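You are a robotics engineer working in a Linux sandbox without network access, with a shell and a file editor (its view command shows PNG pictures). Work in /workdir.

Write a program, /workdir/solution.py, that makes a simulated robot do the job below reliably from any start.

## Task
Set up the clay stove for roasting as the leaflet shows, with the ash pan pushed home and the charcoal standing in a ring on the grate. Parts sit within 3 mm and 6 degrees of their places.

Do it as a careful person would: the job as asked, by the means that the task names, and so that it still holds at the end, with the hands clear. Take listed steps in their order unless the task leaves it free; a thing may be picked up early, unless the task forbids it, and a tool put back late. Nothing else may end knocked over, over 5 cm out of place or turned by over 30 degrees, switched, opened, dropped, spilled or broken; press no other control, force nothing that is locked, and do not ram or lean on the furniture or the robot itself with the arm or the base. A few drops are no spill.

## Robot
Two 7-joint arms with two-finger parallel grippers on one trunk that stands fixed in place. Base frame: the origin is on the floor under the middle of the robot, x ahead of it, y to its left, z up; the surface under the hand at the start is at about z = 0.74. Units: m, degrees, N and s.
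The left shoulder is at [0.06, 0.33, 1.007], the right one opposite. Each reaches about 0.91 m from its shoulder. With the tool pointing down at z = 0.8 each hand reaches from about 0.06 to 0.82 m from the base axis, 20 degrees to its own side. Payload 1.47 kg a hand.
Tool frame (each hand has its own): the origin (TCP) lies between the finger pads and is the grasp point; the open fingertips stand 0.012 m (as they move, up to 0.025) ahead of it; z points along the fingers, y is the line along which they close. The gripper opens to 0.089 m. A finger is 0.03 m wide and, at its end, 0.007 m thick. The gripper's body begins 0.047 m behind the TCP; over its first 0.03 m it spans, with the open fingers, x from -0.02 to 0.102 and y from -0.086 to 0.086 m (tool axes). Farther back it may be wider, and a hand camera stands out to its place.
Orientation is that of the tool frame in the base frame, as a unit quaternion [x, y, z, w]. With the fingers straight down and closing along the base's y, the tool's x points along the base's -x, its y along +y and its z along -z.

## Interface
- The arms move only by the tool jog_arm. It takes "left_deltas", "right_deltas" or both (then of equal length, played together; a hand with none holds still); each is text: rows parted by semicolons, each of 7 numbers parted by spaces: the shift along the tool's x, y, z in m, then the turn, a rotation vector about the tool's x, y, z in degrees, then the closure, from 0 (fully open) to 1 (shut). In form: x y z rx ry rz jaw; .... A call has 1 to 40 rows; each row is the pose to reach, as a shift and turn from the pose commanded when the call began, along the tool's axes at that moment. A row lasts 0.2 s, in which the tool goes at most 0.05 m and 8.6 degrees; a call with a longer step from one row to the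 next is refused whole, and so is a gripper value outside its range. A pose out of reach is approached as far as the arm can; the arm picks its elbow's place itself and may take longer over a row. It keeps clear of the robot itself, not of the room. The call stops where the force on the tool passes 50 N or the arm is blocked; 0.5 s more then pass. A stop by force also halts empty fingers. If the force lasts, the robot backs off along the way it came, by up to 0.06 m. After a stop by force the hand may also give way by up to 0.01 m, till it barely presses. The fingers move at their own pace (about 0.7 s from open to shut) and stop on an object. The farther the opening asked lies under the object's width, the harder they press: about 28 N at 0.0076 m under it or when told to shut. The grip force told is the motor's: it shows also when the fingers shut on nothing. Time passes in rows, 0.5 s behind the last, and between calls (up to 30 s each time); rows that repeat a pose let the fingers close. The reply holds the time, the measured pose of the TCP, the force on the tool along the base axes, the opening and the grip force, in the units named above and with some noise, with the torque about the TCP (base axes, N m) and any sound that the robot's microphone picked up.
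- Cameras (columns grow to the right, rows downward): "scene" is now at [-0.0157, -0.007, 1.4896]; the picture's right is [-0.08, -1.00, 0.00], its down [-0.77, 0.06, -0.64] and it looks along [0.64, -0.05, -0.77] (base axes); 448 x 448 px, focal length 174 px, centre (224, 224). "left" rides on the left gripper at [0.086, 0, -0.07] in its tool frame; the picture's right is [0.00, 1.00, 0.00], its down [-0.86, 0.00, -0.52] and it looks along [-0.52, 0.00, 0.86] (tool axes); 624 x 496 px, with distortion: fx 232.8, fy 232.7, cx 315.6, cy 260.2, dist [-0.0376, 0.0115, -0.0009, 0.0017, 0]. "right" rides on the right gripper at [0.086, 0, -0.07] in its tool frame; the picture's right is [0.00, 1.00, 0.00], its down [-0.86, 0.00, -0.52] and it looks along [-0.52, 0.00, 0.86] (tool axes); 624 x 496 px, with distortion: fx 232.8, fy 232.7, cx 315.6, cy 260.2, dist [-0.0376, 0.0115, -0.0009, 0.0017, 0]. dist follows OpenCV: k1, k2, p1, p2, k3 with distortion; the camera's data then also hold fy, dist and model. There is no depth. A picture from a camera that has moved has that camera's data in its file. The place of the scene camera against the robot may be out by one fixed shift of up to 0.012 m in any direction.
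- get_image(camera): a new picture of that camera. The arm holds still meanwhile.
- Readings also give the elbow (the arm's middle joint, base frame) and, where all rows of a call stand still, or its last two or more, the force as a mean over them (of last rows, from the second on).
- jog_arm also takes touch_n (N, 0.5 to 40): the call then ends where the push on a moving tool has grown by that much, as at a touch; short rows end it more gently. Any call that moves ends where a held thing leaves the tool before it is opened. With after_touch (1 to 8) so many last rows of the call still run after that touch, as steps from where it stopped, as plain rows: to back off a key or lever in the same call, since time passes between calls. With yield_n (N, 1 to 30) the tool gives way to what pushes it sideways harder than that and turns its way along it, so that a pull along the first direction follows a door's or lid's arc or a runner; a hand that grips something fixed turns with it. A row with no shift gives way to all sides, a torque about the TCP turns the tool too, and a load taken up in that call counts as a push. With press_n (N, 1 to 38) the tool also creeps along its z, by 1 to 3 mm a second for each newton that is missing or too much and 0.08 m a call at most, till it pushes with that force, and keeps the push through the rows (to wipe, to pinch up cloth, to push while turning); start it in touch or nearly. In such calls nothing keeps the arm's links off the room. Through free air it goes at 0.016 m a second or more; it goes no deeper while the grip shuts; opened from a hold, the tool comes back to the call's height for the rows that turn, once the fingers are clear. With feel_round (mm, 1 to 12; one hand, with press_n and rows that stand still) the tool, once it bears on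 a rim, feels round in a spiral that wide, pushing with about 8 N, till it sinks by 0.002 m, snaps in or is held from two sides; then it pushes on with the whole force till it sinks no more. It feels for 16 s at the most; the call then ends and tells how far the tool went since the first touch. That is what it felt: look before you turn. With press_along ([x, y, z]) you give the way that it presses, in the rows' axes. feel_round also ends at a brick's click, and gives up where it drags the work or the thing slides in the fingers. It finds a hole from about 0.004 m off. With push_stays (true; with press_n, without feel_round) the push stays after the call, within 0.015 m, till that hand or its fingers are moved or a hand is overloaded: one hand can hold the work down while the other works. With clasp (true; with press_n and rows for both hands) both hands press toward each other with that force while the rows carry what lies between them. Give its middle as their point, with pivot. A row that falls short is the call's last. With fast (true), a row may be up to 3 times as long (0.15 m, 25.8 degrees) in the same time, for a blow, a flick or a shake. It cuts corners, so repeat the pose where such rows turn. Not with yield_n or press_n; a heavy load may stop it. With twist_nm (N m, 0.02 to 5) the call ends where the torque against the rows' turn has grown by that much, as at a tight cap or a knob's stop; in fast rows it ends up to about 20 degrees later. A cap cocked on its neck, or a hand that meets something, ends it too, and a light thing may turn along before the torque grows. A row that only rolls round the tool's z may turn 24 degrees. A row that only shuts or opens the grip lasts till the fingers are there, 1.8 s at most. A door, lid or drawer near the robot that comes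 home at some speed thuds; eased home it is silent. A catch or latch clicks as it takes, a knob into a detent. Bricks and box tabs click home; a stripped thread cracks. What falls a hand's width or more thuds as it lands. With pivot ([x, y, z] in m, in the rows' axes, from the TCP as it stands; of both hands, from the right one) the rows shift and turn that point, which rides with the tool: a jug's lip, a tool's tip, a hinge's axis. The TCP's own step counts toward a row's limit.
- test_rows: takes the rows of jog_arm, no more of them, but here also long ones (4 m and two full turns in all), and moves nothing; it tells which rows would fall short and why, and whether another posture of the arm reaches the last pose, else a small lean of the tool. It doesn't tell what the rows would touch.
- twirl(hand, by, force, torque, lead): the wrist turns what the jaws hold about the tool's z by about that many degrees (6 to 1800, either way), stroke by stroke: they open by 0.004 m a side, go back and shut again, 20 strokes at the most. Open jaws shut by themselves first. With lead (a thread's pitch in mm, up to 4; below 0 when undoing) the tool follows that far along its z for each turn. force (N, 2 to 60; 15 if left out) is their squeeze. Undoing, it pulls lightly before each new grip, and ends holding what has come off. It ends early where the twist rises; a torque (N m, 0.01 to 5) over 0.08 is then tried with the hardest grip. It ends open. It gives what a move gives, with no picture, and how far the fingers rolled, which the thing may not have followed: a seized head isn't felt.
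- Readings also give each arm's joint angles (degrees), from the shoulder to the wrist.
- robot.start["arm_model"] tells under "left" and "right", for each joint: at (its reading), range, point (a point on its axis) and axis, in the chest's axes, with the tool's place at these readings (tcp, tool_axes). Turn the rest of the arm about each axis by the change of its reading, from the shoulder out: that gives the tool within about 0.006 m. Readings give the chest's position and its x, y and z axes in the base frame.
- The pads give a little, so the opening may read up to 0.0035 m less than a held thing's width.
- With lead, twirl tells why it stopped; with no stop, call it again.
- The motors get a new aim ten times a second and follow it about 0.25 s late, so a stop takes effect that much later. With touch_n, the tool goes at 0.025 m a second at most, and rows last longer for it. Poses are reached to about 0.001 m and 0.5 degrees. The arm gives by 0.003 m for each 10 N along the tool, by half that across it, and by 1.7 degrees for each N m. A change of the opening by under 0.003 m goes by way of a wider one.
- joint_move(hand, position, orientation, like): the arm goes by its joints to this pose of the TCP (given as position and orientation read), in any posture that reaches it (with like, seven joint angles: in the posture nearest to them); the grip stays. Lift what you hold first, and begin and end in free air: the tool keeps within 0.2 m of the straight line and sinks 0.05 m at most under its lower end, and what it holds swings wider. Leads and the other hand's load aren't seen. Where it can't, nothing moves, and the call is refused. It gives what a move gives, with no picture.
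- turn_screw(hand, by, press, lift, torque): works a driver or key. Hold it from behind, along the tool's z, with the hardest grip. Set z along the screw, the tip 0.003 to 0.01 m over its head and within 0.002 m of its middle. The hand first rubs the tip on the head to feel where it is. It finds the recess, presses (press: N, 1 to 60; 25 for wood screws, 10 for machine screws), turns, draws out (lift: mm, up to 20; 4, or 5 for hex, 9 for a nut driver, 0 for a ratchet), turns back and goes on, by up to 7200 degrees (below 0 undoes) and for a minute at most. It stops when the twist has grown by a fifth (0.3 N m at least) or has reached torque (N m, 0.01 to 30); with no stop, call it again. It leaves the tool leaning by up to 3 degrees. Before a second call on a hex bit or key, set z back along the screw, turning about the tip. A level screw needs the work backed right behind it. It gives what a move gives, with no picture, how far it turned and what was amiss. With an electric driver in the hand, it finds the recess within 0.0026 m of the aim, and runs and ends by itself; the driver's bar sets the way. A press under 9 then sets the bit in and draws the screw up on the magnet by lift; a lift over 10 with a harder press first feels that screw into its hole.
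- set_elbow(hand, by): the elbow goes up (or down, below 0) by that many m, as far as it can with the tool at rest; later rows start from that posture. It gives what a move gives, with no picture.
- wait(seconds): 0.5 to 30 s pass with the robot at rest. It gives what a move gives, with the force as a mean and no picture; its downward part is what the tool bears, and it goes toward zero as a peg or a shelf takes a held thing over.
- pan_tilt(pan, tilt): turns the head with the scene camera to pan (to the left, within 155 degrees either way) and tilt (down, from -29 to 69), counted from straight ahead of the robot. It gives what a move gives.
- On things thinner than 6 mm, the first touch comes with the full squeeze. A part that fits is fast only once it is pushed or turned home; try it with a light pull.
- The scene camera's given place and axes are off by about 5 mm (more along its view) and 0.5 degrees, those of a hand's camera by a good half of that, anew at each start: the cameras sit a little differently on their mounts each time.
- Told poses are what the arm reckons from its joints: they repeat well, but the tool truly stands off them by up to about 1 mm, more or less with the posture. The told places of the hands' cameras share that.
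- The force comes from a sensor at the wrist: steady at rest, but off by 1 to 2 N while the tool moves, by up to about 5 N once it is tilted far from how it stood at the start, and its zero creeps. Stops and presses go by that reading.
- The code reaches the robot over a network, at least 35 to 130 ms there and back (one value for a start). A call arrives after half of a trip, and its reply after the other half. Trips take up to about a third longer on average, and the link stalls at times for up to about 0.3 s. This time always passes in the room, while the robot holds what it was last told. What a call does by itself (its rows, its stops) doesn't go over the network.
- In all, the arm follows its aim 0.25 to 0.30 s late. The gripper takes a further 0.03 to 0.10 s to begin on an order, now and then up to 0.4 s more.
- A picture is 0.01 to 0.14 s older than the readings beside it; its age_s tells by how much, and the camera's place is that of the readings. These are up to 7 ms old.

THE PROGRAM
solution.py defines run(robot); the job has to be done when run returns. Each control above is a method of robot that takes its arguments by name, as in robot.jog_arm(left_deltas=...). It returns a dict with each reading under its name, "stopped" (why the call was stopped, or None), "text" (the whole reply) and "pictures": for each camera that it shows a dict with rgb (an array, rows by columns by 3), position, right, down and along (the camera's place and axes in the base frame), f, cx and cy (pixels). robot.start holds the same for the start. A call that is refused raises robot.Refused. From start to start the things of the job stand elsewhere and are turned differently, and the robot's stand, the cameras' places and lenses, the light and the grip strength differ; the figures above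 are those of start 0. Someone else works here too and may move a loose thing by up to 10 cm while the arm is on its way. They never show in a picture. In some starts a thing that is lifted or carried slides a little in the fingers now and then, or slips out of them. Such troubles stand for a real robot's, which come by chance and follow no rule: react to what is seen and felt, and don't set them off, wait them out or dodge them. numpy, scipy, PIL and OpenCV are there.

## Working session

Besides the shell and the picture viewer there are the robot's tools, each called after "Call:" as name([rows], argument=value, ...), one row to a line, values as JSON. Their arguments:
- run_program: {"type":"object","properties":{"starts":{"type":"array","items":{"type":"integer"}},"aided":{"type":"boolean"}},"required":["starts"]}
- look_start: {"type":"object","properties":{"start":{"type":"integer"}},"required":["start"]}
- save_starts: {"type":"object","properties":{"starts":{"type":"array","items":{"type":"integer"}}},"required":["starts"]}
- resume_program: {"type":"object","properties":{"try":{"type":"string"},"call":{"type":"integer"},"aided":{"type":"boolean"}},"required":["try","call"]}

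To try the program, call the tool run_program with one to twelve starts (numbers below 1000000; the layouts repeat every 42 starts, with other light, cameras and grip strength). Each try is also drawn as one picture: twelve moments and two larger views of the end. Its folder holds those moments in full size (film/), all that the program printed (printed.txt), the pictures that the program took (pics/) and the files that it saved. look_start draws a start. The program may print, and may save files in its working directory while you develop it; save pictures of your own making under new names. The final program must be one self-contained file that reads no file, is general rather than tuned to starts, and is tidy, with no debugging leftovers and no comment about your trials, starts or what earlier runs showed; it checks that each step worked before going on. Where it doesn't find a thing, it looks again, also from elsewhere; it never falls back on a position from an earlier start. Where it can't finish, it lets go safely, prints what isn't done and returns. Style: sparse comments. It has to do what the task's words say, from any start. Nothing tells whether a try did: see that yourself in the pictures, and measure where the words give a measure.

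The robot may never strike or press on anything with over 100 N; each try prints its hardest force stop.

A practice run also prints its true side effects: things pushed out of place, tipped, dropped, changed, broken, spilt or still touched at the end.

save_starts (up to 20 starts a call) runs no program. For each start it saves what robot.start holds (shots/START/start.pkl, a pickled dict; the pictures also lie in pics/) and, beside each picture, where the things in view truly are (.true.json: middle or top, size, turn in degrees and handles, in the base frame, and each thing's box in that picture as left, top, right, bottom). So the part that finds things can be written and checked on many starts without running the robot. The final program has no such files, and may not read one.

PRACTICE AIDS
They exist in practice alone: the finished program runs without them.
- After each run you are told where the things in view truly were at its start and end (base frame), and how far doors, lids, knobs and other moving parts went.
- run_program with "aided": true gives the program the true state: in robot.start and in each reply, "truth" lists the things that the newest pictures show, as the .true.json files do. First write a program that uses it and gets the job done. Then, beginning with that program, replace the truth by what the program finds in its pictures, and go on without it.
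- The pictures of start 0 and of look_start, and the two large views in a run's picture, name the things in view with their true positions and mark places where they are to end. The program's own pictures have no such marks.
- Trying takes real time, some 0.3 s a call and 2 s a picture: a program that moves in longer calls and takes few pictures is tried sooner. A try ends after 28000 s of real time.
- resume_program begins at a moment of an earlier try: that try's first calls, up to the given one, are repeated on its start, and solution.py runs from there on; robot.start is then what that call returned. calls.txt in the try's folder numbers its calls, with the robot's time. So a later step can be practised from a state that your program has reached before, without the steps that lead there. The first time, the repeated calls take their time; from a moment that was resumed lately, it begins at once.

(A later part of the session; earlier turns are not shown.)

```bash
cd /workdir; ls; wc -l src/*.py dev/rec.py; cat src/s0_head.py src/s1_arm.py
```

```text
dev
pics
runs
shots
solution.py
src
start0
tools
v
  150 src/s0_head.py
  142 src/s1_arm.py
  202 src/s2_view.py
  185 src/s3_things.py
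  199 src/s4_survey.py
  406 src/s5_plan.py
  339 src/s6_job.py
   78 dev/rec.py
 1701 total
"""Sets up the clay stove: ash pan, grate, ring of charcoal, pot rests and grill."""
import itertools
import math
from collections import Counter, namedtuple
from collections.abc import Callable
from dataclasses import dataclass
from functools import cached_property, lru_cache

import cv2
import numpy as np
from scipy import ndimage
from scipy.spatial.transform import Rotation

TABLE = 0.740
TRAY_FLOOR = 0.745
TRAY_RIM = 0.754
TRAVEL = 1.025
HOVER = 0.05
FULL_WIDTH = 0.0887
UP = np.array([0.0, 0.0, 1.0])


class Trouble(Exception):
    """A step did not work out; the job looks again and goes on from what it finds."""


# ---------------------------------------------------------------- geometry

def heading(angle):
    return np.array([math.cos(math.radians(angle)), math.sin(math.radians(angle)), 0.0])


def bearing(vector):
    return math.degrees(math.atan2(vector[1], vector[0]))


def wrap(angle, period=360.0):
    return (angle + period / 2) % period - period / 2


def apart(a, b):
    return math.hypot(a[0] - b[0], a[1] - b[1])


def unit(vector):
    return vector / (math.sqrt(vector @ vector) + 1e-12)


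def cross(a, b):
    return np.array([a[1] * b[2] - a[2] * b[1], a[2] * b[0] - a[0] * b[2], a[0] * b[1] - a[1] * b[0]])


def spin(axis, angle):
    x, y, z = axis
    c, s = math.cos(angle), math.sin(angle)
    t = 1 - c
    return np.array([[t * x * x + c, t * x * y - s * z, t * x * z + s * y],
                     [t * x * y + s * z, t * y * y + c, t * y * z - s * x],
                     [t * x * z - s * y, t * y * z + s * x, t * z * z + c]])


def frame(position=(0, 0, 0), axes=np.eye(3)):
    pose = np.eye(4)
    pose[:3, :3], pose[:3, 3] = axes, position
    return pose


def upright(position, yaw=0.0):
    return frame(position, spin(UP, math.radians(yaw)))


def tool_pose(position, yaw, pitch=0.0):
    """Fingers down with the camera behind them as seen along yaw; pitch swings them forward."""
    axes = spin(UP, math.radians(yaw)) @ spin((0, -1, 0), math.radians(pitch))
    return frame(position, axes @ np.diag([-1.0, 1.0, -1.0]))


def twist(values):
    angle = math.sqrt(values[3] ** 2 + values[4] ** 2 + values[5] ** 2)
    return frame(values[:3], spin(np.asarray(values[3:]) / angle, angle) if angle else np.eye(3))


def inverse(pose):
    return frame(-pose[:3, :3].T @ pose[:3, 3], pose[:3, :3].T)


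def shifted(pose, by):
    return frame(pose[:3, 3] + by, pose[:3, :3])


def carried(pose, points):
    return points @ pose[:3, :3].T + pose[:3, 3]


def blend(start, end, share):
    turn = Rotation.from_matrix(start[:3, :3].T @ end[:3, :3]).as_rotvec()
    return shifted(start @ twist(np.r_[0, 0, 0, share * turn]), share * (end[:3, 3] - start[:3, 3]))


def between(start, end, pace):
    """Poses from start to end, at most pace and 7 degrees apart."""
    turn = Rotation.from_matrix(start[:3, :3].T @ end[:3, :3]).magnitude()
    count = max(1, math.ceil(np.linalg.norm(end[:3, 3] - start[:3, 3]) / pace), math.ceil(math.degrees(turn) / 7))
    return [blend(start, end, step / count) for step in range(1, count + 1)]


def yaw_of(pose):
    return bearing(pose[:3, 0])


def tilt_of(pose):
    return math.degrees(math.acos(np.clip(pose[2, 2], -1, 1)))


def polygon(radius, sides, turn=0.0, centre=(0, 0)):
    angles = np.radians(turn) + 2 * np.pi * np.arange(sides) / sides
    return np.c_[np.cos(angles), np.sin(angles)] * radius + centre


def rectangle(x0, x1, y0, y1):
    return np.array([[x0, y0], [x1, y0], [x1, y1], [x0, y1]], float)


def at_height(outline, z):
    return np.c_[outline, np.full(len(outline), z)]


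def fingertip(width):
    return math.sqrt(0.055 ** 2 - (width / 2 - 0.009) ** 2) - 0.0299


@lru_cache(maxsize=None)
def hand_parts(width):
    """The gripper as pairs of rectangles in the tool frame, each pair bounding one convex part."""
    half, tip = width / 2, fingertip(width)
    finger = [((tip, 0.015, half, half + 0.007), (tip - 0.010, 0.015, half, half + 0.007)),
              ((tip - 0.009, 0.008, half, half + 0.014), (tip - 0.040, 0.008, half, half + 0.014)),
              ((tip - 0.010, 0.015, half, half + 0.008), (tip - 0.040, 0.015, half, half + 0.008)),
              ((tip - 0.038, 0.008, half + 0.004, half + 0.019), (tip - 0.062, 0.008, half + 0.004, half + 0.052)),
              ((tip - 0.040, 0.018, half + 0.004, half + 0.017), (-0.065, 0.018, 0.014, 0.03)),
              ((tip - 0.062, 0.008, 0.03, half + 0.053), (-0.095, 0.008, 0.03, 0.056))]
    parts = [[at_height(rectangle(-x, x, side * y0, side * y1), z) for z, x, y0, y1 in pair]
             for pair in finger for side in (1, -1)]
    body = [((-0.047, -0.02, 0.02, 0.05), (-0.062, -0.037, 0.037, 0.055)),
            ((-0.062, -0.037, 0.037, 0.055), (-0.135, -0.037, 0.037, 0.055)),
            ((-0.080, -0.058, -0.03, 0.018), (-0.135, -0.058, -0.03, 0.018)),
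            ((-0.135, -0.042, 0.042, 0.042), (-0.200, -0.042, 0.042, 0.042)),
            ((-0.063, 0.075, 0.095, 0.015), (-0.085, 0.055, 0.113, 0.015)),
            ((-0.085, 0.055, 0.113, 0.015), (-0.140, 0.037, 0.085, 0.015))]
    return parts + [[at_height(rectangle(x0, x1, -y, y), z) for z, x0, x1, y in pair] for pair in body]


# ---------------------------------------------------------------- arms

Posture = namedtuple('Posture', 'joints wrist forearm stretch')


class Arm:
    """One arm: what it can reach, its moves, and the pose it was last told to take."""

    UPPER, FORE, REACH, WRIST, OFFSET = 0.2977, 0.3512, 0.6485, 0.2468, 0.076

    def __init__(self, robot, name):
        self.robot, self.name = robot, name
        self.side = 1 if name == 'left' else -1
        self.shoulder = np.add(robot.start['chest position'], robot.start['arm_model'][name]['point'][0])
        self.note(robot.start)
        self.pose, self.opening = self.measured, FULL_WIDTH
        self.mount, self.calibrated, self.seats = np.eye(4), False, []

    def note(self, reply):
        axes = Rotation.from_quat(reply[f'{self.name}_orientation']).as_matrix()
        self.measured = frame(reply[f'{self.name}_position'], axes)
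        self.width = reply[f'{self.name}_width']
        return reply['stopped']

    def posture(self, pose, reach=REACH):
        """Roughly the elbow-up posture that takes the tool to pose, or None if it is out of reach."""
        x, z = pose[:3, 0], pose[:3, 2]
        flange = pose[:3, 3] - self.WRIST * z - self.shoulder
        out = unit(flange - (flange @ z) * z)
        wrist = flange - self.OFFSET * out
        stretch = math.sqrt(wrist @ wrist)
        roll = math.degrees(math.atan2(cross(out, x) @ z, out @ x))
        if not 0.19 < stretch < reach or abs(roll) > 172:
            return None
        bend = math.acos((stretch ** 2 - self.UPPER ** 2 - self.FORE ** 2) / (2 * self.UPPER * self.FORE))
        rise = math.atan2(self.FORE * math.sin(bend), self.UPPER + self.FORE * math.cos(bend))
        lean = math.acos(wrist[2] / stretch) - rise - 0.177
        nod = math.acos(wrist @ z / stretch) - (bend - rise + 0.222)
        joints = np.r_[-self.side * bearing(wrist), np.degrees([lean, 0, bend + 0.4, 0, nod]), -self.side * roll]
        return Posture(joints, wrist + self.shoulder, z * math.cos(nod) + out * math.sin(nod), stretch)

    def way_up(self, pose, hover, reach=0.644):
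        """Stations from hover straight over pose to travelling height, drawn in where the reach demands."""
        inward = -heading(bearing(pose[:3, 3] - self.shoulder))
        climb = max(hover, TRAVEL - pose[2, 3])
        stations, back = [], 0.0
        for rise in np.linspace(hover, climb, 1 + math.ceil((climb - hover) / 0.06)):
            while not self.posture(shifted(pose, inward * back + UP * rise), 0.63 if stations else reach):
                back += 0.006
                if back > 0.12 or not stations:
                    return None
            stations.append(shifted(pose, inward * back + UP * rise))
        return stations

    def travel(self, pose):
        posture = self.posture(pose)
        if posture is None:
            raise Trouble(f'the {self.name} hand cannot reach there')
        try:
            reply = self.robot.joint_move(hand=self.name, position=pose[:3, 3].tolist(), like=posture.joints.tolist(),
                                          orientation=Rotation.from_matrix(pose[:3, :3]).as_quat().tolist())
        except self.robot.Refused as refusal:
            raise Trouble(f'the {self.name} arm has no way there') from refusal
        self.arrive(pose, self.note(reply))

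    def arrive(self, pose, stopped):
        if stopped or np.linalg.norm(self.measured[:3, 3] - pose[:3, 3]) > 0.012:
            self.pose = self.measured
            raise Trouble(f'a thing slipped out of the {self.name} hand' if stopped and 'left the tool' in stopped else
                          f'the {self.name} arm stopped short')
        self.pose = pose

    def jog(self, poses, **options):
        """Plays poses as rows from the commanded one and tells why it stopped, if it did."""
        rows = []
        for pose in poses:
            step = inverse(self.pose) @ pose
            turn = Rotation.from_matrix(step[:3, :3]).as_rotvec(degrees=True)
            rows.append(' '.join(f'{value:.5f}' for value in (*step[:3, 3], *turn, 1 - self.opening / FULL_WIDTH)))
        try:
            return self.note(self.robot.jog_arm(**{f'{self.name}_deltas': '; '.join(rows)}, **options))
        except self.robot.Refused as refusal:
            raise Trouble(f'a move of the {self.name} arm was refused') from refusal

    def path(self, stations, pace):
        return [pose for start, end in zip([self.pose, *stations], stations) for pose in between(start, end, pace)]

    def slide(self, *stations):
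        self.follow(self.path(stations, 0.035))

    def follow(self, poses):
        for first in range(0, len(poses), 40):
            rows = poses[first:first + 40]
            self.arrive(rows[-1], self.jog(rows))

    def probe(self, force, *stations):
        """A slow move through the stations that ends at a touch; tells whether there was one."""
        stopped = self.jog(self.path(stations, 0.01), touch_n=force)
        if not stopped or "row's line" not in stopped:
            self.arrive(stations[-1], stopped)
            return False
        poses = [self.pose] + self.path(stations, 0.0003)
        self.pose = min(poses, key=lambda pose: np.linalg.norm(pose[:3, 3] - self.measured[:3, 3]))
        return True

    def feel_home(self):
        """Presses down and feels round until what the hand holds sinks into place."""
        self.jog([self.pose] * 3, press_n=8, feel_round=3, press_along=(-self.pose[2, :3]).tolist())
        self.pose = self.measured

    def rise(self):
        if self.pose[2, 3] < TRAVEL - 0.003:
            ways = (self.way_up(self.pose, hover, self.REACH) for hover in (HOVER, 0.002))
            self.slide(*next(filter(None, ways), [shifted(self.pose, 0.1 * UP)]))

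    def descend(self, pose, hover, free):
        """Down to hover over pose: briskly while the tool is above the height free, then feeling its way."""
        stations = self.way_up(pose, hover, self.REACH)
        if not stations:
            raise Trouble(f'the {self.name} hand cannot reach there')
        self.travel(stations[-1])
        brisk = [station for station in stations[-2::-1] if station[2, 3] > free]
        wary = stations[-2::-1][len(brisk):]
        if brisk:
            self.slide(*brisk)
        if wary and self.probe(5, *wary):
            raise Trouble('something is in the way')

    def grip(self, opening):
        if opening != self.opening:
            self.opening = opening
            self.jog([self.pose])

    def look(self, picture=None):
        picture = picture or self.robot.get_image(camera=self.name)['pictures'][self.name]
        told = camera_pose(picture)
        self.seats.append(inverse(self.measured) @ told)
        seat = np.median(self.seats, 0)
        seat = frame(seat[:3, 3], Rotation.from_matrix(seat[:3, :3]).as_matrix())
        return View(picture, told @ inverse(seat), self.width, self.mount)
```

```bash
cd /workdir; cat src/s5_plan.py
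```

```text
# ---------------------------------------------------------------- planning

@dataclass(frozen=True, eq=False)
class Seat:
    """Where a part belongs, in the stove's frame, whose -y points out of the ash door."""
    kind: Kind
    pose: np.ndarray


@dataclass(frozen=True, eq=False)
class Grip:
    """A pose of the tool in a thing's frame, and the thing's width there."""
    pose: np.ndarray
    width: float
    cost: float


Hold = namedtuple('Hold', 'cost arm grip')
Move = namedtuple('Move', 'cost arm grip thing goal seat')

SEATS = ([Seat(PAN, upright((0, -0.049, 0.014))), Seat(GRATE, upright((0, 0, 0.075)))] +
         [Seat(BRIQUETTE, upright(0.041 * heading(angle) + 0.088 * UP, angle)) for angle in range(0, 360, 60)] +
         [Seat(REST, upright((*pin, 0.150))) for pin in PINS] + [Seat(GRILL, upright((0, 0, 0.174)))])
PAN_ENTRY = frame((0, -0.148, 0.003))
PAN_LIFT = frame((0, 0, 0.003))
PITCHES = (0, 15, -15, 30, -30, 42, -42, 52, -52)
SPARE = 0.016
PLAY = 0.007
ROOM = np.array([[0.5, 0, 0.5, 0, 3, 0, TABLE], [0, -0.33, 0, 0.33, 0.06, 0, 2]] + [[0.06, y, 0.06, y, 0.09, 0, 2] for y in (-0.33, 0.33)])


def pinches(centre, low, width, yaws, pitches=PITCHES, ahead=0.0085, cost=0.0):
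    """Grips on the upright line through centre, with the lowest corner of the fingers at low."""
    grips = []
    for yaw, pitch in itertools.product(yaws, pitches):
        z = low + ahead * math.cos(math.radians(pitch)) + 0.015 * abs(math.sin(math.radians(pitch)))
        pose = tool_pose((*centre[:2], z), yaw, pitch) @ frame((0, 0, ahead - fingertip(width)))
        grips.append(Grip(pose, width, cost + (pitch / 25) ** 2))
    return grips


PUSHING = pinches(HANDLE.mean(0), 0.005, 0.018, [90], [28, 38], cost=-1.2)
GRIPS = {
    STOVE: [grip for angle in range(0, 360, 30) if angle % 120 != 90
            for grip in pinches(0.088 * heading(angle), 0.130, 0.024, (angle + 90, angle - 90), PITCHES[:5])],
    PAN: (PUSHING + pinches(HANDLE.mean(0), 0.005, 0.018, (90, -90), cost=0.5) + pinches((0, 0.02), 0.005, 0.055, (90, -90)) +
          pinches((0, 0.0875), 0.008, 0.003, (0, 180), PITCHES[:5], cost=3)),
    GRATE: pinches((0, 0), 0.017, 0.018, range(0, 360, 20)),
    BRIQUETTE: pinches((0, 0), 0.0365, 0.031, range(30, 360, 60)),
    REST: pinches((0, 0), 0.008, 0.024, range(0, 360, 20)),
    GRILL: pinches((0, 0), 0.008, 0.008, (0, 180))}
TIPPING = {BRIQUETTE: pinches((0, 0), 0.028, 0.035, (0, 180), (35, -35, 45, -45, 55, -55), ahead=0.001, cost=-2),
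           REST: pinches((0, 0), 0.003, 0.024, (0, 180), (45, -45), ahead=-0.0025, cost=-2)}
TOPPLING = [Grip(end_over_end(REST) @ grip.pose, grip.width, grip.cost) for grip in TIPPING[REST]]
SHIFTING = {kind: [Grip(inverse(on_its_side(kind)) @ grip.pose, grip.width, grip.cost)
                   for grip in pinches((0, 0), 0.005, width, (0, 180)) + pinches((0, 0), 0.005, length, (90, -90), cost=0.5)]
            for kind, width, length in ((BRIQUETTE, 0.035, 0.055), (REST, 0.024, 0.024))}


@lru_cache(maxsize=None)
def hand_points(width):
    points = []
    for index, (front, back) in enumerate(hand_parts(width)):
        pitch = 0.008 if index < 6 else 0.02
        sides = (front[1] - front[0], front[3] - front[0], back[0] - front[0])
        for u, v, w in itertools.product(*(np.linspace(0, 1, 2 + int(np.linalg.norm(side) / pitch)) for side in sides)):
            if {u, v, w} & {0, 1}:
                corners = front + w * (back - front)
                points.append(corners[0] + u * (corners[1] - corners[0]) + v * (corners[3] - corners[0]))
    return np.array(points)


def arm_points(arm, pose, opening):
    """Points on the hand, and on the lower half of the wrist and forearm."""
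    posture = arm.posture(pose)
    spine = posture.wrist - np.arange(-0.03, 0.1, 0.04)[:, None] * posture.forearm
    shell = np.vstack([at_height(polygon(0.05, 6), -0.025), -0.055 * UP])
    return np.vstack([carried(pose, hand_points(round(opening, 3))), (spine[:, None] + shell).reshape(-1, 3)])


def beside(places, bulks):
    """How far each place, given as a complex number, lies beside each bulk."""
    offset = places[:, None] - bulks[:, :2] @ (1, 1j)
    along = (bulks[:, 2:4] - bulks[:, :2]) @ (1, 1j)
    share = np.clip((offset * np.conj(along)).real / (np.abs(along) ** 2 + 1e-12), 0, 1)
    return np.abs(np.abs(offset - share * along) - bulks[:, 5]) - bulks[:, 4]


def gaps(points, bulks):
    """For each bulk, how far the points stay beside it or, counting double, above it."""
    places = points[:, :2] @ (1, 1j)
    middle = places.mean(keepdims=True)
    result = np.maximum(beside(middle, bulks)[0] - np.abs(places - middle).max(), 2 * (points[:, 2].min() - bulks[:, 6]))
    near = result < 0.05
    result[near] = np.maximum(beside(places, bulks[near]), 2 * (points[:, 2:] - bulks[near, 6])).min(0)
    return result


def strain(arm, pose):
    """A cost for poses near the arm's limits, infinite beyond them."""
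    posture = arm.posture(pose, 0.642)
    if posture is None or abs(posture.joints[6]) > 165:
        return math.inf
    return ((max(0, posture.stretch - 0.57) / 0.05) ** 2 + max(0, 0.26 - posture.stretch) / 0.04 +
            max(0, abs(posture.joints[6]) - 120) / 30 + max(0, posture.joints[0] - 40) / 20)


def hover_over(kind, pose, seat):
    """How high a part is held over its place for a last look: clear of the stove, if it goes there."""
    return HOVER if seat is None or kind is PAN else max(0.04, TABLE + 0.178 - pose[2, 3])


def opening_for(grip, thing):
    """Room to spare for taking a thing, except for one that stands in the stove."""
    return grip.width + (PLAY if thing.kind is BRIQUETTE and thing.place[2] > TABLE + 0.07 else SPARE)


class Scene:
    """The obstacles to a hand that moves one thing."""

    def __init__(self, things):
        self.bulks = np.vstack([ROOM] + [thing.bulks() for thing in things])
        self.known = {}

    def visit(self, arm, grip, thing, taking, seat=None):
        """The cost of taking the thing from its pose, or of leaving it there; infinite if that is not possible."""
        pose = thing.pose @ grip.pose
        key = (arm.name, taking, grip.width, (np.round(pose, 4) + 0.0).tobytes())
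            self.known[key] = self.reckon(arm, grip, thing, pose, taking, seat)

    def reckon(self, arm, grip, thing, pose, taking, seat):
        cost = strain(arm, pose)
        opening = opening_for(grip, thing) if taking else grip.width + PLAY
        stations = cost < math.inf and arm.way_up(pose, hover_over(thing.kind, thing.pose, seat))
        if not stations or strain(arm, stations[-1]) == math.inf:
            return math.inf
        gap = gaps(arm_points(arm, pose, opening), self.bulks).min()
        for station in stations:
            if gap > 0.002 and (station is stations[0] or apart(station[:3, 3], pose[:3, 3]) > 0):
                points = arm_points(arm, station, opening)
                if thing.kind is not STOVE:
                    points = np.vstack([points, thing.solids()[0] + station[:3, 3] - pose[:3, 3]])
                gap = min(gap, gaps(points, self.bulks).min() - 0.002)
        return cost + max(0, 0.012 - gap) / 0.006 if gap > 0.002 else math.inf


def channel(arm, grip, stove_pose):
    """The cost of pushing the pan in with this grip, and the points that hand and pan sweep meanwhile."""
    home = stove_pose @ SEATS[0].pose
    pans = [blend(home @ PAN_ENTRY, home @ PAN_LIFT, share) for share in np.linspace(0, 1, 6)]
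    cost = max(strain(arm, pan @ grip.pose) for pan in pans)
    if cost == math.inf or not all(arm.way_up(pan @ grip.pose, HOVER) for pan in (pans[0], pans[-1])):
        return math.inf, None
    if np.ptp([arm.posture(pan @ grip.pose).joints[6] for pan in pans]) > 90:
        return math.inf, None
    points = [np.vstack([arm_points(arm, pan @ grip.pose, grip.width + PLAY), *Thing(PAN, pan).solids()]) for pan in pans]
    return cost, np.vstack(points)


class World:
    """What stands where, and what to move next."""

    def __init__(self, arms):
        self.arms = arms
        self.stove, self.fixtures, self.loose, self.seated = None, [], [], []
        self.failures = Counter()

    def vacant(self):
        return [seat for seat in SEATS if seat not in self.seated]

    def sitting(self, seat):
        return Thing(seat.kind, self.stove.pose @ seat.pose)

    def things(self, *without):
        things = [self.stove, *self.fixtures, *self.loose, *map(self.sitting, self.seated)]
        return [thing for thing in things if thing not in without]

    def listed(self, thing):
        return min(self.loose, key=lambda other: apart(other.middle(), thing.middle()))

    def floor(self, place):
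        return floor_at(place, [thing for thing in self.fixtures if thing.kind is TRAY])

    def bare_pins(self):
        return [seat.pose[:2, 3] for seat in self.vacant() if seat.kind is REST]

    def in_door(self, thing):
        return thing.kind is PAN and apart(carried(thing.pose, np.array([0, 0.089, 0])), self.stove.place) < 0.08

    def leans(self, thing):
        """Whether a thing lies, or stands partly on something else."""
        if thing.lying or thing.kind not in TIPPING or thing.place[2] > TRAY_RIM:
            return thing.lying
        bulks = np.vstack([other.bulks() for other in self.things(thing, self.stove) if other.kind not in TIPPING])
        bulks = bulks[(bulks[:, 6] > TRAY_FLOOR + 0.002) & (bulks[:, 6] < TRAY_RIM + 0.01)]
        return len(bulks) > 0 and beside(thing.place[None, :2] @ (1, 1j), bulks).min() < thing.kind.bulks[0][6] - 0.003

    def holds(self, thing, grips, ignoring=()):
        scene = Scene(self.things(thing, *ignoring, self.stove if self.in_door(thing) else None))
        holds = [Hold(grip.cost + self.failures[arm, grip] + scene.visit(arm, grip, thing, True), arm, grip)
                 for arm in self.arms for grip in grips]
        return sorted((hold for hold in holds if hold.cost < math.inf), key=lambda hold: hold.cost)

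    def finishes(self, scene, arm, grip, kind):
        """The ways to seat a thing that is held like this, as cost, goal and seat."""
        if kind is PAN:
            cost, points = channel(arm, grip, self.stove.pose) if grip in PUSHING else (math.inf, None)
            others = [thing for thing in self.things(self.stove) if thing.kind is not PAN]
            if cost < math.inf and gaps(points, Scene(others).bulks).min() > 0.003:
                yield cost, self.sitting(SEATS[0]).pose, SEATS[0]
            return
        for seat in self.vacant():
            for turn in np.arange(0, 360, kind.period) if seat.kind is kind else ():
                goal = self.sitting(seat).pose @ upright((0, 0, 0), turn)
                cost = scene.visit(arm, grip, Thing(kind, goal), False, seat)
                if cost < math.inf:
                    yield cost, goal, seat

    def direct(self, thing, limit):
        """The best move of a thing straight to a seat that costs less than limit."""
        scene, best = Scene(self.things(thing)), None
        for cost, arm, grip in self.holds(thing, GRIPS[thing.kind]) if not self.leans(thing) else ():
            if cost >= limit:
                break
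            for extra, goal, seat in self.finishes(scene, arm, grip, thing.kind):
                if cost + extra < limit:
                    limit, best = cost + extra, Move(cost + extra, arm, grip, thing, goal, seat)
        return best

    def spots(self, thing, keep_clear):
        """Free poses among the things on the table with their costs, the roomiest and nearest first."""
        sides = [other.place[1] for other in self.things(thing)]
        places = np.array(list(itertools.product(np.arange(0.28, 0.71, 0.025), np.arange(min(sides), max(sides), 0.025))))
        bulks = np.vstack([other.bulks() for other in self.things(thing)] + keep_clear)
        bulks = bulks[bulks[:, 6] > TRAY_FLOOR + 0.002]
        bulks[:, 4] += np.clip((bulks[:, 6] - TRAY_RIM) * 0.3, 0, 0.04)
        shape = Thing(thing.kind, np.eye(4)).bulks()
        track = np.vstack([np.linspace(row[:2], row[2:4], 5) for row in shape]) @ (1, 1j)
        spots = []
        for yaw in range(0, 360, 30):
            if yaw == 0 or thing.kind is PAN:
                points = places @ (1, 1j) + track[:, None] * np.exp(1j * math.radians(yaw))
                rooms = np.min([beside(row, bulks).min(1) - radius for row, radius in zip(points, np.repeat(shape[:, 4], 5))], 0)
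            costs = (np.maximum(0, 0.05 - rooms) / 0.02 + np.maximum(0, 0.37 - places[:, 0]) / 0.06 +
                     np.linalg.norm(places - thing.place[:2], axis=1) / 0.4)
            spots += [(cost, *place, yaw) for cost, place in zip(costs[rooms > 0.012], places[rooms > 0.012])]
        return sorted(spots)

    def relay(self, thing, keep_clear=None):
        """The best move to a free place: one from which a seat can be reached, or one out of keep_clear."""
        kind = thing.kind
        if thing.inverted:
            turned = [Thing(kind, thing.pose @ upright((0, 0, 0), turn)) for turn in range(0, 360, 30)]
            return self.transfer(thing, turned, TOPPLING, True, keep_clear)
        if thing.lying:
            ends = [thing] + ([Thing(kind, thing.pose @ end_over_end(kind))] if kind is BRIQUETTE else [])
            return (self.transfer(thing, ends, TIPPING[kind], False, keep_clear) or
                    self.transfer(thing, [thing], SHIFTING[kind], True, keep_clear))
        return self.transfer(thing, [thing], GRIPS[kind], False, keep_clear)

    def transfer(self, thing, aspects, grips, lying, keep_clear):
        """The best of these grips on any aspect of a thing, and the best place to stand or lay it."""
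        kind, scene = thing.kind, Scene(self.things(thing))
        starts = [(aspect, hold) for aspect in aspects for hold in self.holds(aspect, grips, [thing])]
        starts = sorted(starts, key=lambda start: start[1].cost)
        starts = [start for arm in self.arms for start in [start for start in starts if start[1].arm is arm][:3]]
        onward = TIPPING[kind] if lying else [grip for grip in GRIPS[kind] if kind is PAN or grip.cost < 0.5]
        finishers = [Hold(grip.cost, arm, grip) for arm in self.arms for grip in onward]
        if starts and keep_clear is None and not lying:
            finishers = [Hold(cost + self.failures[arm, grip] + min(way[0] for way in ways), arm, grip) for cost, arm, grip in finishers
                         for ways in [list(self.finishes(scene, arm, grip, kind))] if ways]
        finishers = sorted(finishers, key=lambda hold: hold.cost)
        best, limit = None, math.inf
        least = min((hold.cost for _, hold in starts), default=math.inf) + min((hold.cost for hold in finishers), default=math.inf)
        for place_cost, x, y, yaw in self.spots(thing, keep_clear or []) if least < math.inf else ():
            if least + place_cost > limit - 1:
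                break
            there = Thing(kind, upright((x, y, self.floor((x, y))), yaw) @ (on_its_side(kind) if lying else np.eye(4)))
            cost, start, hold = min(((hold.cost + scene.visit(hold.arm, hold.grip, there, False), start, hold) for start, hold in starts),
                                    key=lambda option: option[0])
            for finish, arm, grip in finishers:
                if place_cost + cost + finish >= limit - 0.3:
                    break
                total = place_cost + cost + finish + scene.visit(arm, grip, there, True)
                if total < limit:
                    limit, best = total, Move(total, hold.arm, hold.grip, start, there.pose, None)
        return best

    def unblock(self, thing):
        """A move that takes a small neighbour out of the way of a grip."""
        small = [other for other in self.loose if other.kind in TIPPING and other is not thing]
        grips = TOPPLING if thing.inverted else SHIFTING[thing.kind] if thing.lying else GRIPS[thing.kind]
        for _, arm, grip in self.holds(thing, grips, small)[:5]:
            points = arm_points(arm, thing.pose @ grip.pose, opening_for(grip, thing))
            for other in small:
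                if gaps(points, other.bulks()).min() < 0.006:
                    if move := self.relay(other, [np.array([[*thing.place[:2], *points.mean(0)[:2], 0.12, 0, TRAY_RIM]])]):
                        return move
        return None

    def elbow_room(self, thing):
        """For some good grips on a thing, where hand and wrist are lower than the stove's top."""
        others = [other for other in self.loose if other.kind in TIPPING] + [self.stove]
        clouds = [arm_points(arm, thing.pose @ grip.pose, opening_for(grip, thing))
                  for _, arm, grip in self.holds(thing, GRIPS[thing.kind], others)[:30]]
        return [points[points[:, 2] < TABLE + 0.17, :2] @ (1, 1j) for points in clouds]

    def stove_choices(self):
        """Poses for the stove, by the trouble of dragging it there and of fetching things to it."""
        stove, choices = self.stove, []
        for place in [stove.place[:2]] + list(itertools.product(np.arange(0.38, 0.68, 0.015), np.arange(-0.3, 0.45, 0.015))):
            way = apart(place, stove.place)
            for turn in range(-180, 180, 10):
                stays = way == 0 and turn == 0
                serving = [arm for arm in self.arms if apart(arm.shoulder, place) < (0.622 if stays else 0.605)]
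                if serving and way < 0.35:
                    relays = sum(all(apart(arm.shoulder, thing.place) > 0.76 for arm in serving) for thing in self.loose)
                    choices.append((0.03 * relays + (0 if stays else 0.06 + way + 0.0007 * abs(turn)), tuple(place), turn, stays))
        return sorted(choices)

    def stove_goal(self, stuck):
        """Where the stove should stand, the things that are in the way of that, and the room to keep clear."""
        stove, best, limit = self.stove, None, math.inf
        others = self.things(stove)
        bulks = [ROOM[1:]] + [thing.bulks() for thing in others]
        owners = np.repeat(np.array([None] + others), [len(rows) for rows in bulks])
        bulks = np.vstack(bulks)
        low = bulks[:, 6] < TRAY_RIM + 0.002
        dragged, rooms = {}, {thing: self.elbow_room(thing) for thing in self.loose}
        for cost, place, turn, stays in self.stove_choices():
            if cost >= limit:
                break
            if place not in dragged:
                track = np.linspace(stove.place[:2], place, 12)
                distances = beside(track @ (1, 1j), bulks)
                dragged[place] = set(owners[distances.min(0) < np.minimum(distances[0] - 0.002, np.where(low, 0.088, 0.12))])
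                needed = 0.105 if place == tuple(stove.place[:2]) else 0.12
                dragged[place] |= {thing for thing, clouds in rooms.items()
                                   if clouds and all(np.abs(cloud - complex(*place)).min() < needed for cloud in clouds)}
            if cost + 0.04 * len(dragged[place]) >= limit or not dragged[place] <= set(self.loose) - stuck:
                continue
            pose = upright((*place, TABLE), stove.yaw + turn)
            for arm, grip in itertools.product(self.arms, PUSHING):
                effort, points = channel(arm, grip, pose)
                if effort > (2.5 if stays else 1.5):
                    continue
                margin = 0.004 if stays else np.where(low, 0.004, 0.018)
                blockers = dragged[place] | {thing for thing in owners[gaps(points, bulks) < margin] if not thing or thing.kind is not PAN}
                total = cost + 0.02 * (effort + grip.cost) + sum(0.04 if thing and thing.kind in TIPPING else 0.1 for thing in blockers)
                if total < limit and blockers <= set(self.loose) - stuck:
                    limit, best = total, (None if stays else pose, blockers, pose)
        return best

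    def drag(self, goal):
        """The best grip for sliding the stove to goal, or at least a part of the way."""
        stove = self.stove
        scene, holds = Scene(self.things(stove)), self.holds(stove, GRIPS[STOVE])
        for share in (1, 0.7, 0.45, 0.25):
            moves = []
            end = blend(stove.pose, goal, share)
            for cost, arm, grip in holds:
                poses = [blend(stove.pose, end, part) @ grip.pose for part in np.linspace(0, 1.1, 12)]
                effort = max(strain(arm, pose) for pose in poses)
                if effort < math.inf and np.abs(np.diff([arm.posture(pose).joints[6] for pose in poses])).max() < 60:
                    gap = min(gaps(arm_points(arm, pose, 0.03), scene.bulks).min() for pose in poses[::2])
                    if gap > 0.01:
                        moves.append(Move(cost + effort + scene.visit(arm, grip, Thing(STOVE, end), True), arm, grip, stove, end, None))
            best = min(moves, key=lambda move: move.cost, default=None)
            if best and best.cost < math.inf:
                return best
        return None

    def make_room(self):
        """The next move towards a stove that both the hands and the pan can get at, or None if it stands well."""
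        stuck = set()
        while choice := self.stove_goal(stuck):
            goal, blockers, pose = choice
            door = carried(pose, np.array([[0, 0, 0], [0, -0.42, 0]]))
            keep_clear = [np.array([[*door[0, :2], *door[1, :2], 0.055, 0, 0.77], [*pose[:2, 3], *self.stove.place[:2], 0.11, 0, 0.89]])]
            for thing in blockers:
                if move := self.relay(thing, keep_clear):
                    return move
            if not blockers:
                return None if goal is None else self.drag(goal)
            stuck |= blockers
        return None

    def next_move(self):
        kind = self.vacant()[0].kind
        things = sorted((thing for thing in self.loose if thing.kind is kind), key=lambda thing: apart(thing.place, self.stove.place))
        if any(map(self.in_door, things)):
            return self.direct(things[0], math.inf)
        if kind is PAN and (move := self.make_room()):
            return move
        for thing in things:
            if move := self.direct(thing, 4):
                return move
        for thing in things:
            relay = self.relay(thing)
            if move := self.direct(thing, relay.cost + 1.5 if relay else math.inf) or relay:
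                return move
        return next(filter(None, map(self.unblock, things)), None)
```

```bash
cd /workdir; cat src/s6_job.py
```

```text
# ---------------------------------------------------------------- the job

CAMERA = np.array([0.086, 0.0, -0.07])
PARKING = ((0.28, 0.58, 1.15), -90, 0)
ROUNDS = ([((0.42, 0.15, 1.15), 150, -20), ((0.74, 0.06, 1.16), 158, -25), ((0.74, 0.40, 1.16), 180, -25), PARKING],
          [((0.45, 0.48, 1.17), -90, -10), ((0.48, 0.12, 1.14), 90, -10), ((0.82, 0.20, 1.16), 170, -30), PARKING],
          [((0.30, 0.05, 1.13), 130, -25), ((0.60, -0.05, 1.16), 145, -25), ((0.65, 0.55, 1.15), -160, -25), PARKING])
SEEN_SEATED = {PAN: handle_edges, BRIQUETTE: briquette_top, REST: rest_top}


def lookout(arm, eye, yaw, pitch):
    """The tool's pose for a camera place that is given for the left arm."""
    return tool_pose(np.multiply(eye, (1, arm.side, 1)), arm.side * yaw, pitch) @ frame(-CAMERA)


def holding(arm, grip):
    return max(0.0012, grip.width - 0.007) < arm.width < grip.width + 0.007


def misfit(thing, seat_pose):
    """How far a part is from its seat, as a share of what is allowed."""
    turn = 0 if thing.kind is REST else wrap(thing.yaw - yaw_of(seat_pose), thing.kind.period)
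    return max(apart(thing.place, seat_pose[:3, 3]) / 0.003, abs(turn) / 6)


class Job:
    def __init__(self, robot):
        self.robot = robot
        self.arms = [Arm(robot, name) for name in ('left', 'right')]
        self.world = World(self.arms)
        self.attempts = Counter()
        self.stove_seen_by = None
        self.setbacks = 0

    def park(self, arm):
        pose = lookout(arm, *PARKING)
        if not np.allclose(arm.pose, pose):
            arm.rise()
            arm.travel(pose)

    def use(self, arm):
        for other in self.arms:
            if other is not arm:
                self.park(other)
        arm.rise()

    def overlook(self, arm, place):
        """A picture from straight above a place."""
        self.use(arm)
        arm.grip(FULL_WIDTH)
        poses = [tool_pose((*place[:2], TRAVEL + 0.1), yaw, -25) @ frame(-CAMERA) for yaw in range(0, 360, 15)]
        arm.travel(min(poses, key=lambda pose: strain(arm, pose) - pose[:3, 1] @ arm.pose[:3, 1]))
        return arm.look()

    def survey(self):
        """Finds everything anew, looking from further places while something is missing."""
        world = self.world
        views = {arm: [] if arm.seats else [arm.look(self.robot.start['pictures'][arm.name])] for arm in self.arms}
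        for count, lookouts in enumerate(ROUNDS):
            for arm in self.arms:
                self.use(arm)
                arm.grip(FULL_WIDTH)
                for place in lookouts:
                    arm.travel(lookout(arm, *place))
                    views[arm].append(arm.look())
                if not arm.calibrated:
                    arm.mount, arm.calibrated = calibrate(views[arm])[0], True
                    for view in views[arm]:
                        view.remount(arm.mount)
            if count < min(self.setbacks // 2, len(ROUNDS) - 1):
                continue
            survey = Survey([view for arm in self.arms for view in views[arm]])
            if not self.find_stove(survey):
                continue
            survey.hide(world.stove)
            leaflet = survey.leaflet()
            if leaflet:
                survey.hide(leaflet)
            world.fixtures = survey.find_trays() + ([leaflet] if leaflet else [])
            if self.find_parts(survey, 0.6 - 0.06 * count) and leaflet:
                return
        if world.stove is None:
            raise Trouble('the stove was not found')

    def find_stove(self, survey):
        world = self.world
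        stove = survey.stove(world.stove.yaw if world.stove else 0, world.bare_pins())
        if stove is None:
            return False
        for arm in sorted(self.arms, key=lambda arm: apart(arm.shoulder, stove.place)):
            if world.stove:
                break
            view = self.overlook(arm, stove.place)
            world.stove = facing_door(refit(stove, [view], SNUG, (4, 2))[0], view)
            stove, self.stove_seen_by = world.stove or stove, arm
        else:
            if world.stove is None:
                return False
        world.stove = stove
        return True

    def find_parts(self, survey, least):
        """Lists the parts that are not seated yet, and tells whether none is missing."""
        world = self.world
        world.loose = []
        if world.seated:
            self.inspect(min(self.arms, key=lambda arm: apart(arm.shoulder, world.stove.place)))
        wanted = Counter(seat.kind for seat in world.vacant()) - Counter(thing.kind for thing in world.loose)
        for kind, find in ((PAN, survey.pan), (GRATE, survey.grate), (GRILL, survey.grill)):
            thing, share = find() if wanted[kind] else (None, 0)
            if share > least - 0.12:
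                world.loose.append(thing)
        for kind in (REST, BRIQUETTE):
            for thing, share in survey.pieces(kind) if wanted[kind] else ():
                taken = np.vstack([other.bulks() for other in world.things() if other.kind not in (TRAY, GRILL)])
                if wanted[kind] and share > least and beside(thing.middle()[None, :2] @ (1, 1j), taken).min() > 0.003:
                    world.loose.append(thing)
                    wanted[kind] -= 1
        return len(world.loose) == len(world.vacant())

    def see_stove(self, arm, view, screens=()):
        world = self.world
        pins = world.bare_pins()
        screens = [*screens, *(world.sitting(seat) for seat in world.seated if seat.kind is REST)]
        stove, share = refit(world.stove, [view], (0.003, 0.003, 0, 0, 0, 0.02 if pins else 0), (8, 4, 2), screens,
                             lambda eye: stove_edges(eye, pins))
        if share < 0.4:
            raise Trouble('the stove is not where it was')
        world.stove, self.stove_seen_by = stove, arm

    def inspect(self, arm):
        """Looks into the stove and notes which of the uppermost parts sit well, and which have to be set again."""
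        world = self.world
        kind = world.seated[-1].kind
        view = self.overlook(arm, carried(world.stove.pose, np.array([0, -0.08 if kind is PAN else 0, 0])))
        if kind is GRILL:
            kinds = [GRILL]
        else:
            self.see_stove(arm, view)
            kinds = [BRIQUETTE, REST] if kind is REST else [kind]
        for seat in [seat for seat in world.seated if seat.kind in kinds]:
            sitting = world.sitting(seat)
            leeway = (0.004, 0.004, 0, 0, 0, 0 if seat.kind in (PAN, REST) else 0.15)
            thing, share = refit(sitting, [view], leeway, (6, 3, 2), edges=SEEN_SEATED.get(seat.kind))
            if share < 0.3 or misfit(thing, sitting.pose) > (0.67 if self.attempts[seat] < 3 else 1):
                world.seated.remove(seat)
                if share >= 0.3:
                    world.loose.append(thing)

    def take(self, move):
        """Grips a thing where a close look shows it and returns it, or None if it turns out to be the other way up."""
        arm, grip, thing = move.arm, move.grip, move.thing
        self.use(arm)
        arm.grip(opening_for(grip, thing))
        arm.descend(thing.pose @ grip.pose, HOVER, TABLE + 0.2)
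        view = arm.look()
        if thing.kind is STOVE:
            self.see_stove(arm, view)
            thing = self.world.stove
        else:
            inside = thing.place[2] > TRAY_RIM + 0.03 or self.world.in_door(thing)
            turns = (0, 20, -20) if thing.kind is BRIQUETTE and not thing.lying else (0,)
            leeway = (0.004, 0.004, 0, 0, 0, 0 if thing.kind is REST and not thing.lying else 0.1)
            fits = [refit(Thing(thing.kind, thing.pose @ upright((0, 0, 0), turn)), [view], leeway, (12, 6, 3, 2),
                          edges=SEEN_SEATED.get(thing.kind) if inside else None) for turn in turns]
            thing, share = max(fits, key=lambda fitted: fitted[1])
            if share < 0.45:
                raise Trouble(f'the {thing.kind.name} is not where it was')
            if thing.kind is REST and not inside and hole_down(thing, [view], [view.free]) is not thing:
                self.world.listed(move.thing).pose = thing.pose @ end_over_end(REST)
                return None
        target = thing.pose @ grip.pose
        if arm.probe(4, shifted(target, (HOVER - 0.005) * UP), target) and arm.pose[2, 3] > target[2, 3] + 0.004:
            raise Trouble(f'the fingers met something over the {thing.kind.name}')
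        arm.grip(0)
        if not holding(arm, grip):
            raise Trouble(f'the fingers missed the {thing.kind.name}')
        return thing

    def drag(self, move):
        arm, world = move.arm, self.world
        stove = self.take(move)
        end = blend(stove.pose, move.goal, 1.07)
        count = math.ceil(max(apart(stove.place, end[:3, 3]) / 0.008, abs(wrap(yaw_of(end) - stove.yaw)) / 3))
        try:
            arm.follow([blend(stove.pose, end, step / count) @ move.grip.pose for step in range(1, count + 1)])
        finally:
            world.stove = Thing(STOVE, upright((*move.goal[:2, 3], TABLE), yaw_of(arm.pose @ inverse(move.grip.pose))))
        arm.grip(move.grip.width + SPARE)
        if not self.find_stove(Survey([self.overlook(arm, move.goal[:3, 3])])):
            raise Trouble('the stove is not where it was dragged to')
        self.stove_seen_by = arm

    def in_hand(self, move, held, view):
        """The pose in the tool's frame of the thing that it holds, as the picture shows it."""
        kind, best, most = move.thing.kind, held, 0.35
        slides = [way * length for length in (0.005, 0.01, 0.015) for way in (UP, -view.tool[2, :3])]
        for slide in [np.zeros(3), *slides]:
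            guess = shifted(held, slide)
            values, share = fit([view], handle_end if kind is PAN else kind.edges, lambda x, view: view.tool @ twist(x) @ guess,
                                (0.001, 0.0004, 0.003, 0.003, 0.006, 0.03 if kind is GRATE else 0.003), (8, 4, 2))
            if share > most:
                best, most = twist(values) @ guess, share + 0.05
        return best

    def set_down(self, move, held):
        """Lowers the held thing onto its goal and lets go once it stands there."""
        arm, grip, seat, goal, world = move.arm, move.grip, move.seat, move.goal, self.world
        kind = move.thing.kind
        arm.descend(goal @ grip.pose, hover_over(kind, goal, seat), TABLE + 0.24)
        if not holding(arm, grip):
            raise Trouble(f'the {kind.name} slipped out')
        if seat:
            view = arm.look()
            held = self.in_hand(move, held, view)
            local = inverse(world.stove.pose) @ goal
            self.see_stove(arm, view, [Thing(kind, view.tool @ held)] if kind is not GRILL else [])
            goal = world.stove.pose @ local
        target = goal @ inverse(held)
        above = shifted(target, (arm.pose[2, 3] - target[2, 3] - 0.005) * UP)
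        touched = arm.probe(3, above, shifted(target, -0.012 * UP))
        if touched and arm.pose[2, 3] > target[2, 3] + 0.0025:
            touched = arm.probe(5, shifted(target, -0.012 * UP))
        on_pin = seat and kind is REST
        if on_pin and touched and arm.pose[2, 3] > target[2, 3] + 0.0025:
            arm.feel_home()
        if not touched or arm.pose[2, 3] > target[2, 3] + (0.0035 if on_pin else 0.012):
            raise Trouble(f'the {kind.name} did not come down on its place')
        arm.grip(grip.width + PLAY)
        arm.rise()

    def push_in(self, move, held, inside):
        """Feeds the held pan through the door, feeling for the way, and pushes it to its stop."""
        arm, grip = move.arm, move.grip
        home = self.world.sitting(move.seat).pose
        if not inside:
            arm.descend(home @ PAN_ENTRY @ grip.pose, HOVER, TABLE + 0.24)
            held = self.in_hand(move, held, arm.look())
            if not holding(arm, grip) or arm.probe(4, home @ PAN_ENTRY @ inverse(held)):
                raise Trouble('the ash pan did not get to the door')
        depth = (inverse(home) @ arm.pose @ held)[1, 3]
        for side, up in ((0, 0), (2.5, 0), (-2.5, 0), (0, 3), (0, -2.5), (4.5, 1), (-4.5, 1), (2.5, 3), (-2.5, 3)):
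            def at(depth):
                return home @ frame((side / 1000, depth, up / 1000)) @ PAN_LIFT @ inverse(held)
            touched = arm.probe(4, at(depth), at(0.008))
            depth = (inverse(home) @ arm.pose @ held)[1, 3]
            if depth > -0.004 and touched:
                break
            depth -= 0.008
            arm.slide(at(depth))
        else:
            arm.slide(home @ PAN_ENTRY @ inverse(held))
            raise Trouble('the ash pan did not go in')
        arm.slide(home @ frame((side / 1000, depth - 0.003, 0)) @ inverse(held))
        arm.probe(3, home @ frame((side / 1000, depth + 0.004, 0)) @ inverse(held))
        arm.grip(grip.width + PLAY)
        arm.slide(arm.pose @ frame((0, 0, -0.03)))

    def carry(self, move):
        arm, world, kind = move.arm, self.world, move.thing.kind
        if move.seat and kind in (PAN, GRATE, GRILL) and self.stove_seen_by is not arm:
            local = inverse(world.stove.pose) @ move.goal
            self.see_stove(arm, self.overlook(arm, world.stove.place))
            move = move._replace(goal=world.stove.pose @ local)
        thing = self.take(move)
        if thing is None:
            return
        held = inverse(arm.pose) @ thing.pose
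        inside = world.in_door(thing)
        self.attempts[move.seat] += 1
        try:
            if not inside:
                arm.rise()
            if not holding(arm, move.grip):
                raise Trouble(f'the {kind.name} slipped out')
            if kind is PAN and move.seat:
                self.push_in(move, held, inside)
            else:
                self.set_down(move, held)
        except Trouble:
            if arm.opening == 0 and holding(arm, move.grip):
                arm.rise()
                self.set_down(move._replace(goal=thing.pose, seat=None), held)
            raise
        world.loose.remove(world.listed(move.thing))
        if move.seat:
            world.seated.append(move.seat)
            self.inspect(arm)
        else:
            world.loose.append(Thing(kind, move.goal))

    def let_go(self):
        for arm in self.arms:
            if arm.opening == 0:
                if arm.width > 0.002:
                    arm.probe(3, shifted(arm.pose, (TABLE + 0.025 - arm.pose[2, 3]) * UP))
                arm.grip(min(FULL_WIDTH, arm.width + SPARE))
            arm.rise()

    def work(self):
        world, fresh, known = self.world, False, False
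        for _ in range(60):
            move = None
            try:
                if not known:
                    self.let_go()
                    self.survey()
                    fresh = known = True
                if not world.vacant():
                    return
                move = world.next_move()
                if move is None and fresh:
                    return
                if move is None:
                    raise Trouble(f'there is no way on with the {world.vacant()[0].kind.name}')
                fresh = False
                (self.drag if move.thing.kind is STOVE else self.carry)(move)
                self.setbacks = 0
            except Trouble as trouble:
                print(f'Looking again, as {trouble}.')
                known = False
                self.setbacks += 1
                if move:
                    world.failures[move.arm, move.grip] += 0.7


def run(robot):
    job = Job(robot)
    job.work()
    try:
        job.let_go()
        for arm in job.arms:
            job.park(arm)
    except Trouble as trouble:
        print(f'The hands could not be parked: {trouble}.')
    missing = Counter(seat.kind.name for seat in job.world.vacant())
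    print('Not in place: ' + ', '.join(f'{count} {name}' for name, count in missing.items()) if missing else 'The stove is set up.')
```

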